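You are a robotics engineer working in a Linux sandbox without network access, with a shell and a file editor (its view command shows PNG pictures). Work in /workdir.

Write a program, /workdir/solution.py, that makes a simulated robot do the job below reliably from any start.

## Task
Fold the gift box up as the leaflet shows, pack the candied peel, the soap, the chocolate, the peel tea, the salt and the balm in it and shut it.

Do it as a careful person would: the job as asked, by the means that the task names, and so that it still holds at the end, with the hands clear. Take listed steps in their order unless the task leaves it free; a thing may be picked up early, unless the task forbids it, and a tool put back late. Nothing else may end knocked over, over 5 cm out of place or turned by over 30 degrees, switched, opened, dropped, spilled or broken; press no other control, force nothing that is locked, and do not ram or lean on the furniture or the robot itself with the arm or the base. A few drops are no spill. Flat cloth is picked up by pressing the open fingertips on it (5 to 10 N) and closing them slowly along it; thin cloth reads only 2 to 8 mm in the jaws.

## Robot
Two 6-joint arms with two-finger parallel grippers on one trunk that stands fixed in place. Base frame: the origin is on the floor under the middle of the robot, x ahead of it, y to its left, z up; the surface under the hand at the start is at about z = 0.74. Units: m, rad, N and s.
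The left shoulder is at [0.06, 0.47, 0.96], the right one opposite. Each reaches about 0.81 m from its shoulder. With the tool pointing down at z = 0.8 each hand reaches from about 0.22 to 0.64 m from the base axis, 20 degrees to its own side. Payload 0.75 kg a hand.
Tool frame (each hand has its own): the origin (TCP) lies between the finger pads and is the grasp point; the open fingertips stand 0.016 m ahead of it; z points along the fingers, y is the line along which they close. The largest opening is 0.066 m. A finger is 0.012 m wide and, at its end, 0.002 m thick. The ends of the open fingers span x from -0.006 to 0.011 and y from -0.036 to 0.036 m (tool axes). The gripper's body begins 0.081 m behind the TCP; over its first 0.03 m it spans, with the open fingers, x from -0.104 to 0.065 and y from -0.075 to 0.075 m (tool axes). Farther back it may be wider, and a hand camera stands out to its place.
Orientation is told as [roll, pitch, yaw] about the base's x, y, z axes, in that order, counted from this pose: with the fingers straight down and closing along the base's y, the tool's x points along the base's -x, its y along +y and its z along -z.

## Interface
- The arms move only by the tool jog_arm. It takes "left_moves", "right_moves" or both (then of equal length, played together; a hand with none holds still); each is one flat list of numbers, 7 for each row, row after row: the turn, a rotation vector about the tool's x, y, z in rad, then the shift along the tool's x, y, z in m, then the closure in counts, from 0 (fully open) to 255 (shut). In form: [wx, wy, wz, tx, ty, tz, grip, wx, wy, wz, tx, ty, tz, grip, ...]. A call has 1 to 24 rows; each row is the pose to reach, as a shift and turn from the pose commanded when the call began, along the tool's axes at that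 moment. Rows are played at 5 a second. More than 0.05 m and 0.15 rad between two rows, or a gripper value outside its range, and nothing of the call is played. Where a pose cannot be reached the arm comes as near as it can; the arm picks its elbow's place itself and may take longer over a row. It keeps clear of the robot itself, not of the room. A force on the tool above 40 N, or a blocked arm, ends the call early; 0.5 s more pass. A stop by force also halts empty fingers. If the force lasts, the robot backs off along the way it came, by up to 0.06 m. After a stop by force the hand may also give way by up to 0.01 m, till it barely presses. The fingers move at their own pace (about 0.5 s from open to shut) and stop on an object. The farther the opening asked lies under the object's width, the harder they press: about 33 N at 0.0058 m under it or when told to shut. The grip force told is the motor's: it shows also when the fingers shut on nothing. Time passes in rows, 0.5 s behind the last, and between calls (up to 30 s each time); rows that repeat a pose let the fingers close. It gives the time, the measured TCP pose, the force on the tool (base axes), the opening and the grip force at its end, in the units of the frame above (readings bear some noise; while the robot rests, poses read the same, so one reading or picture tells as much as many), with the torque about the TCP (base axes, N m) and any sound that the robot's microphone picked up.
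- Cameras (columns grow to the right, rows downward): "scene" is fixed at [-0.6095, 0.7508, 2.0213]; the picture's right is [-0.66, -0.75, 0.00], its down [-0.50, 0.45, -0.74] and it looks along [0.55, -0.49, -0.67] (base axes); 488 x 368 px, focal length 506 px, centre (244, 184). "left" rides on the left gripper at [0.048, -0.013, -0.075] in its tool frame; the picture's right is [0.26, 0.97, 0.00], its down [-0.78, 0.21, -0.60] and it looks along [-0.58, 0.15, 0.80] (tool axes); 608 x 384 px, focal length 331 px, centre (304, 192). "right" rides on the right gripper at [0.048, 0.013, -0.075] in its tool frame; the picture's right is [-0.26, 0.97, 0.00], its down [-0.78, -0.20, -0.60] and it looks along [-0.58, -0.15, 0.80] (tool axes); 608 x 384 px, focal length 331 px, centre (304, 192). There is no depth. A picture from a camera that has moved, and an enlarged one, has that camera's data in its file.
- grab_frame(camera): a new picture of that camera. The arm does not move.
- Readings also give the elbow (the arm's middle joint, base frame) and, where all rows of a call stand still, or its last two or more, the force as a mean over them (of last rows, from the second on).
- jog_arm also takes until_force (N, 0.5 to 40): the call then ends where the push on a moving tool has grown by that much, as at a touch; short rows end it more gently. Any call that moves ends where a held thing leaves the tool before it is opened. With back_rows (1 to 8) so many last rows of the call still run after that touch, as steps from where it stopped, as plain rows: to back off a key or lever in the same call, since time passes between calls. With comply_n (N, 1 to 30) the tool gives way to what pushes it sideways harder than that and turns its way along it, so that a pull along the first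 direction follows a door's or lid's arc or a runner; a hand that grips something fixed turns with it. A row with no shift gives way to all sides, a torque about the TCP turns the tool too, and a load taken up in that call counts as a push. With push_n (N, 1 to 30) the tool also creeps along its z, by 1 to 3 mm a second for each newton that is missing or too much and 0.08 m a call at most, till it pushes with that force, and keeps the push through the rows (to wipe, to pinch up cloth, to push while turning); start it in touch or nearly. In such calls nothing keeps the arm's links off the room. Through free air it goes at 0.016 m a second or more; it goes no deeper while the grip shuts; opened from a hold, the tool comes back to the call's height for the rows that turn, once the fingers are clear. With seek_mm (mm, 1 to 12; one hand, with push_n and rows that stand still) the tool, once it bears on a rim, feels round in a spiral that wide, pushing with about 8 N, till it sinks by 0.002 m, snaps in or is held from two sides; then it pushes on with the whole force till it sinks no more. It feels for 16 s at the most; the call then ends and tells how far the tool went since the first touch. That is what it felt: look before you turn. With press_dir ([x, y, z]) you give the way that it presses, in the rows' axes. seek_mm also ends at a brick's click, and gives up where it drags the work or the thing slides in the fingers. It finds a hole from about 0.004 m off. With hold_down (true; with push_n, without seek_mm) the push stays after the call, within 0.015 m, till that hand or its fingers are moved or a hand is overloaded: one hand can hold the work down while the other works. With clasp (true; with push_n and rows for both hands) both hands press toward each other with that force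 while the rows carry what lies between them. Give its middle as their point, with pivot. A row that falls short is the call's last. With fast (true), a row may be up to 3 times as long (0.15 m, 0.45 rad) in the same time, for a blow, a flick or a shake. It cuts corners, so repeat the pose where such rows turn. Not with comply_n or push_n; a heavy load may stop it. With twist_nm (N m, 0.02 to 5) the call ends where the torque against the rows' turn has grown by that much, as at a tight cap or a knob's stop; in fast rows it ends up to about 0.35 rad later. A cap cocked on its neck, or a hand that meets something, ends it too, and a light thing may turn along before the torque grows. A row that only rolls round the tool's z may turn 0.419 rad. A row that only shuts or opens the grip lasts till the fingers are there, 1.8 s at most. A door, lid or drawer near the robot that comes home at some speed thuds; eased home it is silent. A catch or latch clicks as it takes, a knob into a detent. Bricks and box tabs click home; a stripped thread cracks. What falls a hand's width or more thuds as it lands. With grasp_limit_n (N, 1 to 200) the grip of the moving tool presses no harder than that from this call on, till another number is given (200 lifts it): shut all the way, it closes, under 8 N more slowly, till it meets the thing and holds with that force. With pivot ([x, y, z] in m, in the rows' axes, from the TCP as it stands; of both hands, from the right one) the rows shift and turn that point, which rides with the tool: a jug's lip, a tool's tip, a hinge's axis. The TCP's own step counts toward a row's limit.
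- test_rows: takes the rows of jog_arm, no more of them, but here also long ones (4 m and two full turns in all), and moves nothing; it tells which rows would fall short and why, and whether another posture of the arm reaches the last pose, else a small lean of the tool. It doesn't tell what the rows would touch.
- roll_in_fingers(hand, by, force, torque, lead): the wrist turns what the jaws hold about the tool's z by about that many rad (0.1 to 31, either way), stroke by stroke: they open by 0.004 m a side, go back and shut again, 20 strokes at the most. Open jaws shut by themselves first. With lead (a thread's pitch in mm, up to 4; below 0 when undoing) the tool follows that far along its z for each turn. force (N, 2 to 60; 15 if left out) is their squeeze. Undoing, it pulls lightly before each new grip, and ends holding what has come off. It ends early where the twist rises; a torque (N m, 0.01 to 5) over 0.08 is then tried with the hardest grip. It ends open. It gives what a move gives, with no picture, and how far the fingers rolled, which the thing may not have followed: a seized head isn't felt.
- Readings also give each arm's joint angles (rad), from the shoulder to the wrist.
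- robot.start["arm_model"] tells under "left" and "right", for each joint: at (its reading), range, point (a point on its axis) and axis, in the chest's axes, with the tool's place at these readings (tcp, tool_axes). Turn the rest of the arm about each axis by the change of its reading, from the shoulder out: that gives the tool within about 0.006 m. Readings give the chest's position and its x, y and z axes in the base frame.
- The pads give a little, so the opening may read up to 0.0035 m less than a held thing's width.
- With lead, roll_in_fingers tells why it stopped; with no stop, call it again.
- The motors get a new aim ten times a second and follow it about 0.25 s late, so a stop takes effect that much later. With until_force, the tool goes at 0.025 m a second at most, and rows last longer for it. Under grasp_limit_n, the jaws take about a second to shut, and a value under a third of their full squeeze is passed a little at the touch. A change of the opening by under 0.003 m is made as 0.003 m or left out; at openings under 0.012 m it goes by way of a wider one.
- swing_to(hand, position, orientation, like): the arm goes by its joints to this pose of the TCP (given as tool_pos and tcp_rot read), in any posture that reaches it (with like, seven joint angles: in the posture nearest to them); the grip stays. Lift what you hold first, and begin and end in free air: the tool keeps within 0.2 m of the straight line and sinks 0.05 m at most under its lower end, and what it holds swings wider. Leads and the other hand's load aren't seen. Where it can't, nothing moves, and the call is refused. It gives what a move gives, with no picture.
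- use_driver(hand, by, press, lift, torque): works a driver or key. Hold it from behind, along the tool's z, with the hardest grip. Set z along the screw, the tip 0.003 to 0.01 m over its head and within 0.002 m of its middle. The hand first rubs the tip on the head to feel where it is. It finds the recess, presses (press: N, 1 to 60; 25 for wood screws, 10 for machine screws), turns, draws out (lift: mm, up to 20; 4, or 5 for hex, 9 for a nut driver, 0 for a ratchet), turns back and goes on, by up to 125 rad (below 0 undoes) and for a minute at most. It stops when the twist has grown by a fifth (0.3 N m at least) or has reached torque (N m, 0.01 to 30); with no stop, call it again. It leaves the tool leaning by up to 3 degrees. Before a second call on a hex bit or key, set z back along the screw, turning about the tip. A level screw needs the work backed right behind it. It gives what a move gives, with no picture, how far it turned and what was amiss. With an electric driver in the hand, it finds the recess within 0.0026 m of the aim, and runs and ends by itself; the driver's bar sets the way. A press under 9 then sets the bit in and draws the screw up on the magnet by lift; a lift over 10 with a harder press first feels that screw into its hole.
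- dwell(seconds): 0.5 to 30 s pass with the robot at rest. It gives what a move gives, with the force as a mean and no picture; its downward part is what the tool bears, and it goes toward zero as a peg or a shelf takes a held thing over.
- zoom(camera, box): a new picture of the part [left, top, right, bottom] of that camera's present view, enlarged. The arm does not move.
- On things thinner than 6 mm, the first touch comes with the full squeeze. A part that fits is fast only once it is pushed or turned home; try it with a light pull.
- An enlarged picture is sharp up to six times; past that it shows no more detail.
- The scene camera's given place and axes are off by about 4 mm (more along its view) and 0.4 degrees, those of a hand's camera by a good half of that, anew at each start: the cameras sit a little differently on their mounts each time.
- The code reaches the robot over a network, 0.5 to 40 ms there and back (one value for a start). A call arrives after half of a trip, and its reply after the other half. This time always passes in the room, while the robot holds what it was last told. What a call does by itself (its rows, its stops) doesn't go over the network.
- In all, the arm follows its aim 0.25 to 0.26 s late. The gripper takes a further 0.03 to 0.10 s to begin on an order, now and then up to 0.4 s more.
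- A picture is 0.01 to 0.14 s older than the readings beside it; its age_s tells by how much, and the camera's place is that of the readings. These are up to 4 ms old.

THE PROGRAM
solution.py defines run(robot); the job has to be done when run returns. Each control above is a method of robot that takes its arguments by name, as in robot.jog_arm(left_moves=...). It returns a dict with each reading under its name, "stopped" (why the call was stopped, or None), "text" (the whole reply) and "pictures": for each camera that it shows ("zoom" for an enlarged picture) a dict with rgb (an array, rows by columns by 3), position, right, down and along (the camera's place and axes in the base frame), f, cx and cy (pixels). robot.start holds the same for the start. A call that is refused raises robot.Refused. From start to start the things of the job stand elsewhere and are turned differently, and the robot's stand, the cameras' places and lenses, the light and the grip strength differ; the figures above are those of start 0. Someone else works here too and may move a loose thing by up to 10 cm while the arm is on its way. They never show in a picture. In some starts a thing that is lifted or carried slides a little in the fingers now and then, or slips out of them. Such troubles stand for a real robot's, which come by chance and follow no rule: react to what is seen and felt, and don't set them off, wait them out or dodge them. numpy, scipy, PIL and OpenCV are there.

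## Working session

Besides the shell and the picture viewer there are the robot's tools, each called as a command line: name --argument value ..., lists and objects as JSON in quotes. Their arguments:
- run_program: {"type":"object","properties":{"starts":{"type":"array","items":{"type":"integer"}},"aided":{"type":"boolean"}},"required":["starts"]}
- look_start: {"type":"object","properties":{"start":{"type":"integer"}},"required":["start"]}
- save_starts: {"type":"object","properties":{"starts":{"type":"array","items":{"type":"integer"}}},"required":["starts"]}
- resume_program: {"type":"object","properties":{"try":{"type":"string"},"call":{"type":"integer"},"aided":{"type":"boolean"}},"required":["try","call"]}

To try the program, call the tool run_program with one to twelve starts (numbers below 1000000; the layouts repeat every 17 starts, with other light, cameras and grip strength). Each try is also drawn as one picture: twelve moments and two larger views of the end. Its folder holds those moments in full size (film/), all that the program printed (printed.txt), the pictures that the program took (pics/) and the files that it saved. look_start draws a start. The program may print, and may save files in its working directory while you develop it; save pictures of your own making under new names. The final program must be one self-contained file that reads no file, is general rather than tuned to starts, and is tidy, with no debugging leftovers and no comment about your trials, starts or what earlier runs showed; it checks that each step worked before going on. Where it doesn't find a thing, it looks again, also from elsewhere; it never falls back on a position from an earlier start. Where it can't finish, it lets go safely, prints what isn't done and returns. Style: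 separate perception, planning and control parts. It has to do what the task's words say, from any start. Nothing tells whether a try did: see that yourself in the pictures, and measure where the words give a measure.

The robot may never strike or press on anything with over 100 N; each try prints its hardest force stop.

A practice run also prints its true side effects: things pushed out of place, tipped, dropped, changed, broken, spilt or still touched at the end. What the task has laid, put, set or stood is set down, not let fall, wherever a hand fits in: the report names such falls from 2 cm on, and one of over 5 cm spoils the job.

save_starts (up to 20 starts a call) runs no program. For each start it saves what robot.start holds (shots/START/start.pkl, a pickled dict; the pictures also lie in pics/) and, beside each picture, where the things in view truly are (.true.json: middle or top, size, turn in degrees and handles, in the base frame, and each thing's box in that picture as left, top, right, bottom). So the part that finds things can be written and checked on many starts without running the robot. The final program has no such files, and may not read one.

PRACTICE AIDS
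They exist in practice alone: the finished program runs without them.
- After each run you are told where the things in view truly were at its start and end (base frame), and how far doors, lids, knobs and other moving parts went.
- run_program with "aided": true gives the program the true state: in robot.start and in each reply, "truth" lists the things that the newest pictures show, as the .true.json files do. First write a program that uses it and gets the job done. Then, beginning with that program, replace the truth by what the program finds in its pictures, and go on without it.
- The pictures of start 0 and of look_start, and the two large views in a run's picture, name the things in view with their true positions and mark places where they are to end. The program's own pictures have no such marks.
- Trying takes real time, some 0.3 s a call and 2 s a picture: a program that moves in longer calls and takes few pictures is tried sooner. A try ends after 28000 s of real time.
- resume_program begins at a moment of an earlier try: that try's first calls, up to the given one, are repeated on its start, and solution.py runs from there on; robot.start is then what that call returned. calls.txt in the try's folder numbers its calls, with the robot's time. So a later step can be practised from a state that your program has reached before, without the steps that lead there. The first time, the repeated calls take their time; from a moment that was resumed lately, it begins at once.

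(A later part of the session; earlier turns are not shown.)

```bash
cd /workdir && ls -la src dev runs | head -100 && wc -l src/*.py dev/*.py
```

```text
dev:
total 664
drwxr-xr-x 3 agent agent   4096 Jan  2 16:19 .
drwxr-xr-x 9 agent agent   4096 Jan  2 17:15 ..
drwxr-xr-x 2 agent agent   4096 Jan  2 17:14 __pycache__
-rw-r--r-- 1 agent agent   1018 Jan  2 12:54 an3.py
-rw-r--r-- 1 agent agent   1822 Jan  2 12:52 an_cal.py
-rw-r--r-- 1 agent agent   1507 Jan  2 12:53 an_cal2.py
-rw-r--r-- 1 agent agent    719 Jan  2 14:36 an_k.py
-rw-r--r-- 1 agent agent   1415 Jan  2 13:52 an_sag.py
-rw-r--r-- 1 agent agent   2535 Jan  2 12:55 an_tip.py
-rw-r--r-- 1 agent agent   1055 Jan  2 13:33 an_top.py
-rw-r--r-- 1 agent agent   3078 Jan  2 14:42 an_views.py
-rw-r--r-- 1 agent agent   3544 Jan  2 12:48 box.py
-rw-r--r-- 1 agent agent  35250 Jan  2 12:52 cal_D.pkl
-rw-r--r-- 1 agent agent   4556 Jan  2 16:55 dv.py
-rw-r--r-- 1 agent agent   3118 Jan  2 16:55 fake.py
-rw-r--r-- 1 agent agent   4384 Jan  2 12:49 fit.py
-rw-r--r-- 1 agent agent   1649 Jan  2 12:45 kin.py
-rw-r--r-- 1 agent agent    225 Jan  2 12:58 load.py
-rw-r--r-- 1 agent agent    795 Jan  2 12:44 mont.py
-rw-r--r-- 1 agent agent    384 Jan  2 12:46 ortho.py
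-rw-r--r-- 1 agent agent 539272 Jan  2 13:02 scene_cam.pkl
-rw-r--r-- 1 agent agent    360 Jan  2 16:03 t1.py
-rw-r--r-- 1 agent agent   1029 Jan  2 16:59 t2.py
-rw-r--r-- 1 agent agent   1444 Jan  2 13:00 t_cal.py
-rw-r--r-- 1 agent agent   2701 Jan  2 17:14 x_lift.py

runs:
total 172
drwxr-xr-x 43 agent agent 4096 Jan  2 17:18 .
drwxr-xr-x  9 agent agent 4096 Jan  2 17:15 ..
drwxr-xr-x  4 agent agent 4096 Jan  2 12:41 002_start1
drwxr-xr-x  4 agent agent 4096 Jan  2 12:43 003_start7
drwxr-xr-x  4 agent agent 4096 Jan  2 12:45 004_start7
drwxr-xr-x  4 agent agent 4096 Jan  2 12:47 005_start7
drwxr-xr-x  4 agent agent 4096 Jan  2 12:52 006_start0
drwxr-xr-x  4 agent agent 4096 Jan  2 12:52 006_start3
drwxr-xr-x  4 agent agent 4096 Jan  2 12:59 007_start0
drwxr-xr-x  4 agent agent 4096 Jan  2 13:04 008_start11
drwxr-xr-x  4 agent agent 4096 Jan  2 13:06 009_start11
drwxr-xr-x  4 agent agent 4096 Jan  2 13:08 010_start11
drwxr-xr-x  4 agent agent 4096 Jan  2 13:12 011_start11
drwxr-xr-x  4 agent agent 4096 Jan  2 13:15 012_start11
drwxr-xr-x  4 agent agent 4096 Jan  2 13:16 013_start11
drwxr-xr-x  4 agent agent 4096 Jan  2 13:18 014_start11
drwxr-xr-x  4 agent agent 4096 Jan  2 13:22 015_start11
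drwxr-xr-x  4 agent agent 4096 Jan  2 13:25 016_start11
drwxr-xr-x  4 agent agent 4096 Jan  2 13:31 017_start11
drwxr-xr-x  4 agent agent 4096 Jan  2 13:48 018_start11
drwxr-xr-x  4 agent agent 4096 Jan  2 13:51 019_start11
drwxr-xr-x  4 agent agent 4096 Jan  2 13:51 019_start20
drwxr-xr-x  4 agent agent 4096 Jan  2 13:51 019_start3
drwxr-xr-x  4 agent agent 4096 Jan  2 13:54 020_start11
drwxr-xr-x  4 agent agent 4096 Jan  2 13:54 020_start20
drwxr-xr-x  4 agent agent 4096 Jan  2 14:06 021_start11
drwxr-xr-x  4 agent agent 4096 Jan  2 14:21 022_start11
drwxr-xr-x  4 agent agent 4096 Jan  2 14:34 023_start11
drwxr-xr-x  4 agent agent 4096 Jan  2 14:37 024_start11
drwxr-xr-x  4 agent agent 4096 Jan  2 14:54 025_start11
drwxr-xr-x  4 agent agent 4096 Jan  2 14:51 025_start3
drwxr-xr-x  4 agent agent 4096 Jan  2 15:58 026_start11
drwxr-xr-x  4 agent agent 4096 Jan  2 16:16 027_start11
drwxr-xr-x  4 agent agent 4096 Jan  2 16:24 028_start11
drwxr-xr-x  4 agent agent 4096 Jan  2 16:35 029_start11
drwxr-xr-x  4 agent agent 4096 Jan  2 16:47 030_start11
drwxr-xr-x  4 agent agent 4096 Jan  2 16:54 031_start11
drwxr-xr-x  4 agent agent 4096 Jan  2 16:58 032_start11
drwxr-xr-x  4 agent agent 4096 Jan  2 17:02 033_start11
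drwxr-xr-x  4 agent agent 4096 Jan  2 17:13 034_start11
drwxr-xr-x  4 agent agent 4096 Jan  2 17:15 035_start11
drwxr-xr-x  4 agent agent 4096 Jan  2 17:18 036_start11
drwxr-xr-x  4 agent agent 4096 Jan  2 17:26 037_start11

src:
total 72
drwxr-xr-x 2 agent agent  4096 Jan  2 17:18 .
drwxr-xr-x 9 agent agent  4096 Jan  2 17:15 ..
-rw-r--r-- 1 agent agent 12308 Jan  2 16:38 a_geometry.py
-rw-r--r-- 1 agent agent 17909 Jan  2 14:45 b_perception.py
-rw-r--r-- 1 agent agent 10576 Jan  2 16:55 c_control.py
-rw-r--r-- 1 agent agent 16186 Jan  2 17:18 d_planning.py
  333 src/a_geometry.py
  353 src/b_perception.py
  239 src/c_control.py
  315 src/d_planning.py
   17 dev/an3.py
   32 dev/an_cal.py
   25 dev/an_cal2.py
   13 dev/an_k.py
   24 dev/an_sag.py
   41 dev/an_tip.py
   18 dev/an_top.py
   41 dev/an_views.py
   71 dev/box.py
   72 dev/dv.py
   47 dev/fake.py
   77 dev/fit.py
   37 dev/kin.py
    5 dev/load.py
   15 dev/mont.py
    8 dev/ortho.py
    8 dev/t1.py
   16 dev/t2.py
   25 dev/t_cal.py
   39 dev/x_lift.py
 1871 total
```

```bash
cd /workdir && cat src/a_geometry.py
```

```text
"""Folds the gift box, packs the six gifts in it and shuts it."""

import re

import cv2
import numpy as np
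from scipy.optimize import least_squares
from scipy.spatial.transform import Rotation

# ======================================================================
# Geometry
# ======================================================================

UP = np.array([0.0, 0.0, 1.0])
DOWN_POSE = np.diag([-1.0, 1.0, -1.0])
HANDS = ("left", "right")
OTHER = {"left": "right", "right": "left"}
TABLE = 0.74
rad = np.radians


class Failed(Exception):
    """A step that could not be done."""


def vec(*values):
    return np.array(values, float)


def unit(v):
    v = np.asarray(v, float)
    return v / np.linalg.norm(v)


def wrap(angle):
    return (angle + np.pi) % (2 * np.pi) - np.pi


def turn(rotvec):
    return cv2.Rodrigues(np.asarray(rotvec, float))[0]


def turn_of(R):
    return Rotation.from_matrix(R).as_rotvec()


def pose(R=np.eye(3), p=(0, 0, 0)):
    T = np.eye(4)
    T[:3, :3] = R
    T[:3, 3] = p
    return T


def inverse(T):
    return pose(T[:3, :3].T, -T[:3, :3].T @ T[:3, 3])


def apply(T, points):
    return np.asarray(points, float) @ T[:3, :3].T + T[:3, 3]


def twist(x):
    """Pose from a rotation vector and a shift."""
    return pose(turn(x[:3]), x[3:6])


def twist_of(T):
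    return np.r_[turn_of(T[:3, :3]), T[:3, 3]]


def blend(A, B, t):
    R = A[:3, :3] @ turn(t * turn_of(A[:3, :3].T @ B[:3, :3]))
    return pose(R, (1 - t) * A[:3, 3] + t * B[:3, 3])


def on_table(x, y, yaw, height=0.0):
    return pose(turn([0, 0, yaw]), [x, y, TABLE + height])


# ======================================================================
# The robot's shape
# ======================================================================

SHOULDER = {"left": vec(0.06, 0.47, 0.96), "right": vec(0.06, -0.47, 0.96)}
MIRROR = {"left": -1.0, "right": 1.0}
UPPER_ARM, FOREARM, WRIST, CRANK = 0.3059, 0.2999, 0.1997, 0.196
Q_LOW = vec(-3.05, -1.81, 0.04, -3.05, -1.83, -3.05)
Q_HIGH = vec(3.05, 1.22, 3.10, 3.05, 2.19, 3.05)
OPEN = 0.066
TIP = vec(0.004, 0.0, 0.016)
FLARE = 0.096
FINGER = np.array([
    (0.0089, 0.0, 0.016), (-0.0007, 0.0, 0.016), (0.0089, 0.002, 0.016), (-0.0007, 0.002, 0.016),
    (0.0195, 0.005, -0.035), (0.0195, 0.023, -0.035), (0.031, 0.006, -0.050), (0.031, 0.029, -0.050),
    (-0.027, 0.007, -0.058), (-0.027, 0.030, -0.058), (0.033, 0.007, -0.060), (0.033, 0.030, -0.060),
    (0.022, 0.009, -0.081), (0.022, 0.028, -0.081), (-0.022, 0.009, -0.081), (-0.022, 0.028, -0.081)])


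def finger_hulls(width):
    """Corner points of the two fingers in the tool frame."""
    return [(FINGER + [0, width / 2, 0]) * [1, side, 1] for side in (1, -1)]


def finger_points(T, width, side=0):
    """Corner points of one finger (side +1 or -1) or of both, with the tool at T."""
    return apply(T, np.vstack([hull for s, hull in zip((1, -1), finger_hulls(width)) if s != -side]))


def pad_end(side, width):
    """The middle of a pad's end in the tool frame; side 0 for the middle between both."""
    return TIP + [0, side * width / 2, 0]


def block(low, high):
    return np.array([[x, y, z] for x in (low[0], high[0]) for y in (low[1], high[1]) for z in (low[2], high[2])])


def hand_hulls(width):
    """Convex parts that cover a hand, in the tool frame."""
    return finger_hulls(width) + [block((-0.035, -0.075, -0.13), (0.035, 0.075, -0.081)),
                                  block((-0.104, -0.025, -0.14), (-0.03, 0.025, -0.081)),
                                  block((0.03, -0.035, -0.11), (0.068, 0.035, -0.065)),
                                  block((-0.04, -0.045, -0.23), (0.04, 0.045, -0.11))]


def hand_pose(point, along, closing, local=TIP):
    """The tool pose that points `along`, closes as nearly as can be along `closing`, and has `local` at `point`."""
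    z = unit(along)
    y = unit(closing - np.dot(closing, z) * z)
    R = np.column_stack([np.cross(y, z), y, z])
    return pose(R, point - R @ local)


def leaning(way, degrees):
    """The direction that leans from straight down toward `way`."""
    return unit(way) * np.sin(rad(degrees)) - UP * np.cos(rad(degrees))


def shifted(T, shift):
    return pose(T[:3, :3], T[:3, 3] + shift)


def finger_pose(point, along, closing, side=0, width=0.0):
    """The pose with the end of one pad (side +1 or -1; 0 for both) over a point and down at its height."""
    T = hand_pose(point, along, closing, pad_end(side, width))
    return shifted(T, UP * (point[2] - finger_points(T, width, side)[:, 2].min()))


def chain(hand, q):
    """Elbow, wrist and tool pose at the joint angles q."""
    s = MIRROR[hand]
    waist = turn([0, 0, s * q[0]])
    elbow = SHOULDER[hand] + waist @ vec(np.sin(q[1] + CRANK), 0, np.cos(q[1] + CRANK)) * UPPER_ARM
    forearm = waist @ turn([0, q[1] + q[2], 0])
    wrist = elbow + forearm[:, 2] * FOREARM
    R = forearm @ turn([0, 0, s * q[3]]) @ turn([0, q[4], 0]) @ turn([0, 0, s * q[5]])
    return elbow, wrist, pose(R, wrist + WRIST * R[:, 2])


def forward(hand, q):
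    return chain(hand, q)[2]


def joint_loads(hand, q, point, force):
    """The torques with which the joints exert that force at that point."""
    s = MIRROR[hand]
    elbow, wrist, tool = chain(hand, q)
    across = turn([0, 0, s * q[0]])[:, 1]
    forearm = unit(wrist - elbow)
    axes = [s * UP, across, across, s * forearm, turn(s * q[3] * forearm) @ across, s * tool[:3, 2]]
    hubs = [SHOULDER[hand], SHOULDER[hand], elbow, wrist, wrist, wrist]
    return np.array([axis @ np.cross(point - hub, force) for axis, hub in zip(axes, hubs)])


def joints_for(hand, T):
    """Joint angles that give the tool pose T, or None where the arm is too short."""
    w = T[:3, 3] - WRIST * T[:3, 2] - SHOULDER[hand]
    azimuth, out = np.arctan2(w[1], w[0]), np.hypot(w[0], w[1])
    cos_bend = (w @ w - UPPER_ARM ** 2 - FOREARM ** 2) / (2 * UPPER_ARM * FOREARM)
    if abs(cos_bend) >= 1:
        return None
    bend = np.arccos(cos_bend)
    upper = np.arctan2(out, w[2]) - np.arctan2(FOREARM * np.sin(bend), UPPER_ARM + FOREARM * cos_bend)
    M = (turn([0, 0, azimuth]) @ turn([0, upper + bend, 0])).T @ T[:3, :3]
    s = MIRROR[hand]
    return vec(s * azimuth, upper - CRANK, bend + CRANK, s * np.arctan2(M[1, 2], M[0, 2]),
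               np.arccos(np.clip(M[2, 2], -1, 1)), s * np.arctan2(M[2, 1], -M[2, 0]))


class ArmErrors:
    """How an arm truly stands, against its readings: joint zeros, foot and camera mount."""

    SPREAD = np.r_[0.03, 0.012, 0.012, 0.06, 0.035, 0.06, [0.006] * 2, [0.005] * 3, [0.004] * 3, [0.003] * 3]

    def __init__(self, hand, values=None):
        self.hand = hand
        self.values = np.zeros(len(self.SPREAD)) if values is None else values
        v = self.values
        self.zeros = v[:6]
        tilt = turn([v[6], v[7], 0])
        self.foot = pose(tilt, SHOULDER[hand] - tilt @ SHOULDER[hand] + v[8:11])
        self.mount_turn = turn(v[11:14])
        self.mount_shift = v[14:17]

    def tool(self, q, read):
        return self.foot @ forward(self.hand, q + self.zeros) @ inverse(forward(self.hand, q)) @ read

    def mount(self, told):
        return pose(self.mount_turn @ told[:3, :3], told[:3, 3] + self.mount_shift)

    def joints(self, T):
        q = joints_for(self.hand, inverse(self.foot) @ T)
        return None if q is None else q - self.zeros


# ======================================================================
# The box's shape: X across, Y from the front wall to the lid, origin in the floor's middle
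# ======================================================================

CARD = 0.0026
HALF_X, HALF_Y, WALL = 0.0965, 0.0815, 0.055
FOLDING_PLACE = vec(0.39, 0.19, 0.0)


def _mirrored(outline):
    return [(-x, y) for x, y in outline[::-1]]


def _flipped(outline):
    return [(x, -y) for x, y in outline[::-1]]


def _both(half):
    return half + _mirrored(half)


_SIDE = [(0.0965, -0.0786), (0.1512, -0.0786), (0.1512, 0.0786), (0.0965, 0.0786)]
_EAR = [(0.0994, 0.0786), (0.1494, 0.0786), (0.1494, 0.118), (0.1394, 0.1378), (0.0994, 0.1378)]
_WING = [(0.0918, 0.1428), (0.101, 0.1444), (0.1102, 0.1504), (0.1206, 0.1612), (0.1302, 0.1756),
         (0.1388, 0.1944), (0.1388, 0.264), (0.0918, 0.2822)]
_INNER = [(0.0358, -0.1956), (0.0375, -0.1988), (0.068, -0.1988), (0.0698, -0.1956), (0.0907, -0.1956),
          (0.0936, -0.1432)]

# name: (parent, a point of the crease, its axis, outline)
PANELS = {
    "floor": (None, (0, 0), (1, 0), _both([(0.0965, -0.0815), (0.0965, 0.0815)])),
    "right side": ("floor", (0.0965, 0), (0, -1), _SIDE),
    "left side": ("floor", (-0.0965, 0), (0, 1), _mirrored(_SIDE)),
    "right back ear": ("right side", (0.1244, 0.0786), (1, 0), _EAR),
    "left back ear": ("left side", (-0.1244, 0.0786), (1, 0), _mirrored(_EAR)),
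    "right front ear": ("right side", (0.1244, -0.0786), (-1, 0), _flipped(_EAR)),
    "left front ear": ("left side", (-0.1244, -0.0786), (-1, 0), _flipped(_mirrored(_EAR))),
    "front wall": ("floor", (0, -0.0815), (-1, 0), _both([(0.0978, -0.1376), (0.0978, -0.0815)])),
    "wall top": ("front wall", (0, -0.1376), (-1, 0), _both([(0.094, -0.1432), (0.094, -0.1376)])),
    "inner wall": ("wall top", (0, -0.1432), (-1, 0), _both(_INNER)),
    "back wall": ("floor", (0, 0.0815), (1, 0), _both([(0.0963, 0.0815), (0.0963, 0.1368)])),
    "lid": ("back wall", (0, 0.1368), (1, 0), _both([(0.0922, 0.1368), (0.0922, 0.289)])),
    "right lid wing": ("lid", (0.0918, 0.2128), (0, -1), _WING),
    "left lid wing": ("lid", (-0.0918, 0.2128), (0, 1), _mirrored(_WING)),
    "lid flap": ("lid", (0, 0.289), (1, 0), _both([(0.087, 0.289), (0.0752, 0.3352)])),
}
NAMES = list(PANELS)
OUTLINES = {name: np.array([(x, y, 0.0) for x, y in PANELS[name][3]]) for name in NAMES}


class Box:
    """Where the box lies and how far each crease is folded."""

    def __init__(self, place, angles=None):
        self.place = np.array(place, float)
        self.angles = dict.fromkeys(NAMES[1:], 0.0)
        self.angles.update(angles or {})

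    @property
    def frame(self):
        return on_table(*self.place, CARD / 2)

    def folded(self, angles):
        return Box(self.place, {**self.angles, **angles})

    def frames(self):
        """For each panel, the pose that takes its points on the flat blank to the room."""
        frames = {"floor": self.frame}
        for name in NAMES[1:]:
            parent, point, axis, _ = PANELS[name]
            R, h = turn(vec(*axis, 0) * self.angles[name]), vec(*point, 0)
            frames[name] = frames[parent] @ pose(R, h - R @ h)
        return frames

    def point(self, x, y, z=0.0):
        return apply(self.frame, [x, y, z])

    def way(self, x, y, z=0.0):
        return self.frame[:3, :3] @ vec(x, y, z)


class Crease:
    """A crease of the box in the room: `out` runs over its unfolded panel, which folds toward `up`."""

    def __init__(self, box, name, at=0.0):
        parent, point, axis, _ = PANELS[name]
        frame = box.frames()[parent]
        self.hinge = apply(frame, vec(*point, 0) + at * abs(vec(*axis, 0)))
        self.axis, self.up = frame[:3, :3] @ vec(*axis, 0), frame[:3, 2]
        self.out = np.cross(self.up, self.axis)
        self.fold = np.degrees(box.angles[name])

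    def way(self, degrees):
        return self.out * np.cos(rad(degrees)) + self.up * np.sin(rad(degrees))

    def point(self, degrees, radius, outside=CARD / 2):
        """A point on the outer face of the panel, folded by that angle."""
        return self.hinge + radius * self.way(degrees) + outside * self.way(degrees - 90)

    def angle_of(self, point):
        """The fold at which the panel's outer face touches that point."""
        x, y = (point - self.hinge) @ self.out, (point - self.hinge) @ self.up
        return np.degrees(np.arctan2(y, x) + CARD / 2 / np.hypot(x, y)) % 360


def rest_after(degrees):
    """The fold that a crease keeps once it was held at that angle."""
    return 0.62 * (degrees - 8.5)


class Grip:
    """A hold on a panel by its faces: at a point of the flat blank, with the fingers pointing `along` it."""

    def __init__(self, name, point, along, side):
        self.name, self.local = name, hand_pose(vec(*point), vec(*along, 0), side * UP)

    def on(self, box):
        return box.frames()[self.name] @ self.local
```

```bash
cd /workdir && cat src/b_perception.py
```

```text
# ======================================================================
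# Perception
# ======================================================================

def camera_pose(picture):
    u, _, v = np.linalg.svd(np.column_stack([picture["right"], picture["down"], picture["along"]]))
    return pose(u @ v, picture["position"])


def sample(image, uv):
    grid = uv.reshape(-1, 1, 2) if uv.ndim == 2 else uv
    grid = grid.astype(np.float32)
    return cv2.remap(image, grid[..., 0], grid[..., 1], cv2.INTER_LINEAR).reshape(uv.shape[:-1] + image.shape[2:])


def in_front(points, near=0.01):
    """The part of a polygon (camera frame) that lies before the camera."""
    kept = []
    for a, b in zip(points, np.roll(points, -1, 0)):
        if a[2] >= near:
            kept.append(a)
        if (a[2] >= near) != (b[2] >= near):
            kept.append(a + (b - a) * (near - a[2]) / (b[2] - a[2]))
    return np.array(kept)


class View:
    """A picture from a hand's camera, with the arm's state at that time."""

    def __init__(self, picture, hand, told_mount, width, errors):
        self.rgb, self.f = picture["rgb"], picture["f"]
        self.centre = vec(picture["cx"] - 0.5, picture["cy"] - 0.5)
        self.shape = self.rgb.shape[:2]
        self.hand, self.told_mount, self.width = hand, told_mount, width
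        self.read = camera_pose(picture) @ inverse(told_mount)
        self.q = joints_for(hand, self.read)
        self.camera = self.camera_by(errors)
        soft = cv2.GaussianBlur(self.rgb.astype(np.float32), (0, 0), 0.7)
        self.warmth = soft[..., 0] - soft[..., 2]
        tint = np.log(soft[..., 0] + 12) - np.log(soft[..., 2] + 12)
        self.tint = tint
        self.hidden = np.zeros(self.shape, np.float32)
        for hull in finger_hulls(width):
            self.hide(apply(inverse(errors.mount(told_mount)), hull), 8 if errors.values.any() else 20)

    @property
    def evidence(self):
        """+1 where card is seen, -1 where something else is, 0 where the robot hides it."""
        return (np.where(self.tint > 0.25, 1, -1) * (1 - self.hidden)).astype(np.float32)

    def camera_by(self, errors):
        return errors.tool(self.q, self.read) @ errors.mount(self.told_mount)

    def pixels(self, Q):
        """Pixels of points given in the camera's frame."""
        return self.centre + self.f * Q[..., :2] / np.maximum(Q[..., 2:], 1e-3)

    def project(self, P):
        return self.pixels(apply(inverse(self.camera), P))

    def on_plane(self, uv, z):
        rays = np.concatenate([(uv - self.centre) / self.f, np.ones(uv.shape[:-1] + (1,))], -1) @ self.camera[:3, :3].T
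        return self.camera[:3, 3] + rays * ((z - self.camera[2, 3]) / np.minimum(rays[..., 2:], -1e-3))

    def hide(self, Q, margin, near=0.006):
        """Marks what the convex body with the corners Q (camera frame) covers."""
        front, back = Q[Q[:, 2] >= near], Q[Q[:, 2] < near]
        if len(front) == 0:
            return
        if len(back):
            t = (near - front[:, None, 2]) / (back[None, :, 2] - front[:, None, 2])
            front = np.vstack([front, (front[:, None] + t[..., None] * (back[None] - front[:, None])).reshape(-1, 3)])
        hull = cv2.convexHull(np.clip(self.pixels(front), -2e4, 2e4).astype(np.int32))
        cv2.fillConvexPoly(self.hidden, hull, 1.0)
        cv2.polylines(self.hidden, [hull], True, 1.0, 2 * margin)

    def card_edges(self, uv, outward, reach, hidden=None):
        """How far along `outward` the card ends, near each pixel uv, and where such an end was found."""
        k = 3
        steps = np.arange(-reach - k, reach + k + 1.0)
        line = uv[:, None] + steps[None, :, None] * outward[:, None]
        warmth, tint = sample(self.warmth, line), sample(self.tint, line)
        lost = sample(1 - (self.hidden if hidden is None else hidden), line) < 0.99

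        def at(offset):
            return slice(k + offset, len(steps) - k + offset)

        drop = warmth[:, at(-1)] - warmth[:, at(1)] + 0.5 * (warmth[:, at(-2)] - warmth[:, at(2)])
        fits = (tint[:, at(-3)] > 0.2) & (tint[:, at(-3)] - tint[:, at(3)] > 0.15) & ~lost[:, at(-3)] & ~lost[:, at(3)]
        score = np.where(fits, drop, 0) * np.exp(-0.5 * (steps[at(0)] / (0.9 * reach)) ** 2)
        i, j = np.arange(len(uv)), np.clip(score.argmax(1), 1, score.shape[1] - 2)
        a, b, c = drop[i, j - 1], drop[i, j], drop[i, j + 1]
        offset = steps[at(0)][j] + np.clip(0.5 * (a - c) / np.minimum(a - 2 * b + c, -1e-3), -1, 1)
        visible = ~lost[:, len(steps) // 2]
        return offset, (score[i, j] > 8) & visible, visible


def _rim_points(step=0.004):
    rows = []
    for index, name in enumerate(NAMES):
        for a, b in zip(OUTLINES[name], np.roll(OUTLINES[name], -1, 0)):
            n = int(np.linalg.norm(b - a) / step)
            rows += [[index, *(a + (k + 0.5) / n * (b - a)), *unit(b - a)] for k in range(n)]
    rows = np.array(rows)
    return rows[:, 0].astype(int), rows[:, 1:4], rows[:, 4:]


def _carried_by(name):
    return [] if name is None else [name] + _carried_by(PANELS[name][0])


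RIM_PANEL, RIM_POINT, RIM_WAY = _rim_points()
MOVES = np.array([[crease in _carried_by(name) for crease in NAMES] for name in NAMES])


def box_mask(view, box, camera=None):
    to_camera = inverse(view.camera if camera is None else camera)
    mask = np.zeros(view.shape, np.uint8)
    for name, frame in box.frames().items():
        Q = in_front(apply(to_camera @ frame, OUTLINES[name]))
        if len(Q) > 2:
            cv2.fillPoly(mask, [np.round(np.clip(view.pixels(Q), -3e4, 3e4) * 16).astype(np.int32)], 1, 8, 4)
    return mask.astype(np.float32)


def silhouette(view, box, camera):
    """Points on the box's outline as seen: their panels, places (camera frame) and outward ways (picture)."""
    frames = box.frames()
    T = np.array([inverse(camera) @ frames[name] for name in NAMES])[RIM_PANEL]
    Q = np.einsum("nij,nj->ni", T[:, :3, :3], RIM_POINT) + T[:, :3, 3]
    uv = view.pixels(Q)
    along = view.pixels(Q + 1e-3 * np.einsum("nij,nj->ni", T[:, :3, :3], RIM_WAY)) - uv
    outward = along[:, ::-1] * [1, -1] / (np.linalg.norm(along, axis=1, keepdims=True) + 1e-9)
    mask = box_mask(view, box, camera)
    step = sample(mask, uv - 3 * outward) - sample(mask, uv + 3 * outward)
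    outward *= np.sign(step)[:, None]
    keep = ((abs(step) > 0.8) & (Q[:, 2] > 0.03) & (sample(mask, uv + 6 * outward) < 0.2)
            & np.all((uv > 5) & (uv < vec(*view.shape[::-1]) - 6), axis=1))
    face = T[:, :3, 2]
    Q = Q + face * np.sign(((view.pixels(Q + 1e-3 * face) - uv) * outward).sum(1))[:, None] * CARD / 2
    return RIM_PANEL[keep], Q[keep], outward[keep]


def pixel_rates(view, Q, outward):
    """Pixels moved outward for each metre that the points Q move (camera frame)."""
    return np.column_stack([outward, -(outward * Q[:, :2]).sum(1) / Q[:, 2]]) * view.f / Q[:, 2:]


def robust_step(J, offsets, prior, pull, reach):
    """Least squares that lets go of strays; gives the step, its information and the residuals."""
    x = np.zeros(J.shape[1])
    for scale in (1.0, 0.5, 0.25, 0.25, 0.25, 0.25):
        weight = 1 / (1 + ((offsets - J @ x) / (scale * reach)) ** 2) / (reach / 3) ** 2
        information = (J * weight[:, None]).T @ J
        x = np.linalg.solve(information + prior, (J * weight[:, None]).T @ offsets + prior @ pull)
    return x, information, offsets - J @ x


def fit_camera(view, box, camera, reaches=(40, 40, 30, 20, 14, 10, 6, 4, 3, 3)):
    """The camera's pose by the box's outline, its information, and the share of the outline that agrees."""
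    prior = np.diag([1 / 0.02 ** 2] * 3 + [1 / 0.004 ** 2] * 3)
    for reach in reaches:
        _, Q, outward = silhouette(view, box, camera)
        if len(Q) < 20:
            return None
        offsets, found, visible = view.card_edges(view.pixels(Q), outward, reach)
        if found.sum() < 20:
            return None
        rates = pixel_rates(view, Q[found], outward[found])
        J = -np.hstack([np.cross(Q[found], rates), rates])
        x, information, rest = robust_step(J, offsets[found], prior, np.zeros(6), reach)
        camera = camera @ twist(x)
    return camera, information, (abs(rest) < 1).sum() / max(visible.sum(), 60)


def fit_box(views, box, doubt, slack=0.01, reaches=(30, 20, 14, 10, 6, 4, 3, 3)):
    """The box as the views show it, and the share of each panel's outline that agrees.

    `doubt` tells for some creases by how many degrees they may be off; `slack` does so for the place, in m.
    """
    spread = np.r_[slack, slack, slack * 6, [rad(doubt.get(name, 0.5)) for name in NAMES[1:]],
                   np.tile([0.002] * 3 + [0.0006] * 3, len(views))]
    first = np.r_[box.place, list(box.angles.values()), np.zeros(6 * len(views))]
    x, n = first.copy(), 2 + len(NAMES)
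    for reach in reaches:
        creases = [Crease(box, name) for name in NAMES[1:]]
        blocks, offsets, panels, shown = [], [], [], []
        for k, view in enumerate(views):
            camera = view.camera @ twist(x[n + 6 * k:n + 6 * k + 6])
            panel, Q, outward = silhouette(view, box, camera)
            if len(Q) == 0:
                continue
            offset, found, visible = view.card_edges(view.pixels(Q), outward, reach)
            shown.append(panel[visible])
            panel, Q = panel[found], Q[found]
            rates = pixel_rates(view, Q, outward[found])
            P, ways = apply(camera, Q), rates @ camera[:3, :3].T
            J = np.zeros((len(Q), len(x)))
            J[:, :2] = ways[:, :2]
            J[:, 2] = (np.cross(UP, P - box.point(0, 0)) * ways).sum(1)
            for c, crease in enumerate(creases):
                J[:, 3 + c] = (np.cross(crease.axis, P - crease.hinge) * ways).sum(1) * MOVES[panel, c + 1]
            J[:, n + 6 * k:n + 6 * k + 6] = -np.hstack([np.cross(Q, rates), rates])
            blocks.append(J), offsets.append(offset[found]), panels.append(panel)
        if sum(map(len, blocks)) < 20:
            return box, Agreement(np.zeros(0, int), np.zeros(0, int))
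        step, _, rest = robust_step(np.vstack(blocks), np.concatenate(offsets), np.diag(4 / spread ** 2), first - x,
                                    reach)
        x += step
        box = Box(x[:3], dict(zip(NAMES[1:], x[3:n])))
    return box, Agreement(np.concatenate(shown), np.concatenate(panels)[abs(rest) < 1.5])


class Agreement:
    """For each panel, how many points of its outline should be seen, and how many were."""

    def __init__(self, shown, found):
        self.shown, self.found = (np.bincount(panels, minlength=len(NAMES)) for panels in (shown, found))

    def share(self, *names):
        picks = [NAMES.index(name) for name in names or NAMES]
        return self.found[picks].sum() / max(self.shown[picks].sum(), 10 if names else 40)


def search_box(view, box, count=5):
    """Likely places of the box, anywhere near: its shadow from the camera is matched with the card seen."""
    cell, low, half, found = 0.005, vec(-0.2, -0.6), 76, []
    grid = low + cell * np.stack(np.mgrid[:250, :260], -1)
    Q = apply(inverse(view.camera), np.concatenate([grid, np.full(grid.shape[:2] + (1,), TABLE)], -1))
    evidence = sample(view.evidence, view.pixels(Q)) * (Q[..., 2] > 0.02)
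    eye = view.camera[:3, 3]
    for yaw in np.arange(-np.pi, np.pi, rad(5)):
        shape = np.zeros((2 * half + 1,) * 2, np.float32)
        for name, frame in Box([*box.place[:2], yaw], box.angles).frames().items():
            P = apply(frame, OUTLINES[name])
            P = eye + (P - eye) * (eye[2] - TABLE) / np.maximum(eye[2] - P[:, 2:], 0.03)
            corners = (P[:, :2] - box.place[:2])[:, ::-1] / cell + half
            cv2.fillPoly(shape, [np.round(corners * 16).astype(np.int32)], 1.0, 8, 4)
        score = cv2.matchTemplate(evidence, shape, cv2.TM_CCORR)
        at = np.unravel_index(score.argmax(), score.shape)
        found.append((score.max(), Box([*(low + cell * (np.array(at) + half)), yaw], box.angles)))
    return [box for _, box in sorted(found, key=lambda item: -item[0])[:count]]


def search_fold(view, box, name, degrees):
    """The box with that crease at the one of these angles that covers the card seen best."""
    evidence = view.evidence
    return max((box.folded({name: rad(a)}) for a in degrees), key=lambda box: (box_mask(view, box) * evidence).sum())


def follow_box(view, box, name=None):
    """The box as it is now, given how it was thought to be and the crease that was last worked on."""
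    def fitted(box, slack):
        if name is None:
            return fit_box([view], box, {}, slack)
        box = fit_box([view], box, {name: 15}, slack, (30, 20, 12, 6))[0]
        return fit_box([view], search_fold(view, box, name, range(0, 125, 3)), {name: 10}, 0.004, (12, 8, 6, 4, 3, 3))

    fits = [fitted(box, 0.01)]
    if fits[0][1].share() < 0.85:
        fits += [fitted(guess, 0.015) for guess in search_box(view, box)]
    return max(fits, key=lambda fit: fit[1].share())


def finger_edges():
    """Points and ways along the fingers' outline as their own camera sees it, and a point within."""
    y, rows = OPEN / 2, []
    lines = (((0.0008, y, 0.016), (0.0074, y, 0.016), 8),
             ((-0.0014, y + 0.0002, 0.014), (-0.0149, y + 0.0038, -0.024), 16),
             ((0.0095, y + 0.0041, 0.013), (0.0152, y + 0.015, -0.014), 16))
    for side in (vec(1, 1, 1), vec(1, -1, 1)):
        for a, b, n in lines:
            a, b = side * a, side * b
            rows += [[a + t * (b - a), unit(b - a), side * (0.002, y + 0.004, -0.002)] for t in np.linspace(0, 1, n)]
    return np.moveaxis(np.array(rows), 1, 0)


def find_fingertips(views):
    """Where the middle between the open fingertips lies in the camera's frame, from views over the card."""
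    to_camera = inverse(views[0].told_mount)
    points, ways, within = finger_edges()
    shift, nothing = np.zeros(3), np.zeros(views[0].shape, np.float32)
    for reach in (30, 30, 18, 10, 5, 3, 3):
        Q = apply(to_camera, points) + shift
        uv = views[0].pixels(Q)
        along = views[0].pixels(Q + 1e-3 * ways @ to_camera[:3, :3].T) - uv
        inward = along[:, ::-1] * [1, -1] / np.linalg.norm(along, axis=1, keepdims=True)
        inward *= np.sign(((views[0].pixels(apply(to_camera, within) + shift) - uv) * inward).sum(1))[:, None]
        seen = [view.card_edges(uv, inward, reach, nothing) for view in views]
        J = np.vstack([pixel_rates(views[0], Q, inward)[found] for _, found, _ in seen])
        offsets = np.concatenate([offsets[found] for offsets, found, _ in seen])
        x, information, _ = robust_step(J, offsets, np.eye(3) / 0.003 ** 2, -shift, reach)
        shift += x
    return apply(to_camera, TIP) + shift, information


def whitener(information, noise):
    """Weights for a measurement with that information and some further, independent noise."""
    n = len(information)
    covariance = np.linalg.inv(information + 1e-3 * np.eye(n)) + np.diag(np.square(noise))
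    return np.linalg.cholesky(np.linalg.inv(covariance)).T


def calibrate(sightings, fingertips):
    """The errors of both arms and the blank's place that best explain all sightings, and each one's misfit.

    A sighting is (view, camera pose in the blank's frame, its information, the blank's rough place).
    """
    n = len(ArmErrors.SPREAD)
    weights = [whitener(information / 4, [0.0015] * 3 + [0.0004] * 3) for _, _, information, _ in sightings]
    tip_weights = {hand: whitener(information / 4, [0.0002] * 3) for hand, (_, information) in fingertips.items()}
    mounts = {view.hand: view.told_mount for view, *_ in sightings}

    def unpack(x):
        return {hand: ArmErrors(hand, x[k * n:(k + 1) * n]) for k, hand in enumerate(HANDS)}, x[2 * n:]

    def misfit(x):
        errors, place = unpack(x)
        rows = [x[:2 * n] / np.tile(ArmErrors.SPREAD, 2)]
        for hand, (tip, _) in fingertips.items():
            rows.append(tip_weights[hand] @ (apply(inverse(errors[hand].mount(mounts[hand])), TIP) - tip))
        for (view, camera, _, _), weight in zip(sightings, weights):
            seen = Box(place).frame @ camera
            rows.append(weight @ twist_of(inverse(seen) @ view.camera_by(errors[view.hand])))
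        return np.concatenate(rows)

    x = np.r_[np.zeros(2 * n), np.median([place for *_, place in sightings], axis=0)]
    x = least_squares(misfit, x, x_scale=0.01, max_nfev=15).x
    x = least_squares(misfit, x, x_scale=0.01, loss="soft_l1", f_scale=2.0, max_nfev=15).x
    rest = np.sqrt((misfit(x)[-6 * len(sightings):].reshape(-1, 6) ** 2).mean(1))
    return (*unpack(x), rest)


def calibrate_on_blank(views):
    """The arms' errors and the flat blank's place from views of it, or None where they don't agree."""
    def sighting(view, guesses, camera):
        fits = [(fit_camera(view, box, camera), box) for box in guesses]
        fits = [(fit, box) for fit, box in fits if fit and fit[2] > 0.8]
        if fits:
            (camera, information, _), box = max(fits, key=lambda item: item[0][2])
            return view, inverse(box.frame) @ camera, information, box.place

    fingertips = {hand: find_fingertips([view for view in views if view.hand == hand]) for hand in HANDS}
    sightings = [sighting(view, search_box(view, Box(FOLDING_PLACE), 4), view.camera) for view in views]
    for _ in range(2):
        sightings = [found for found in sightings if found]
        if min(sum(found[0].hand == hand for found in sightings) for hand in HANDS) < 3:
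            return None
        errors, place, rest = calibrate(sightings, fingertips)
        sightings = [sighting(view, [Box(place)], view.camera_by(errors[view.hand])) for view in views]
    good = [sum(found is not None and found[0].hand == hand for found in sightings) for hand in HANDS]
    return (errors, Box(place)) if rest.max() < 2.5 and min(good) >= 6 else None
```

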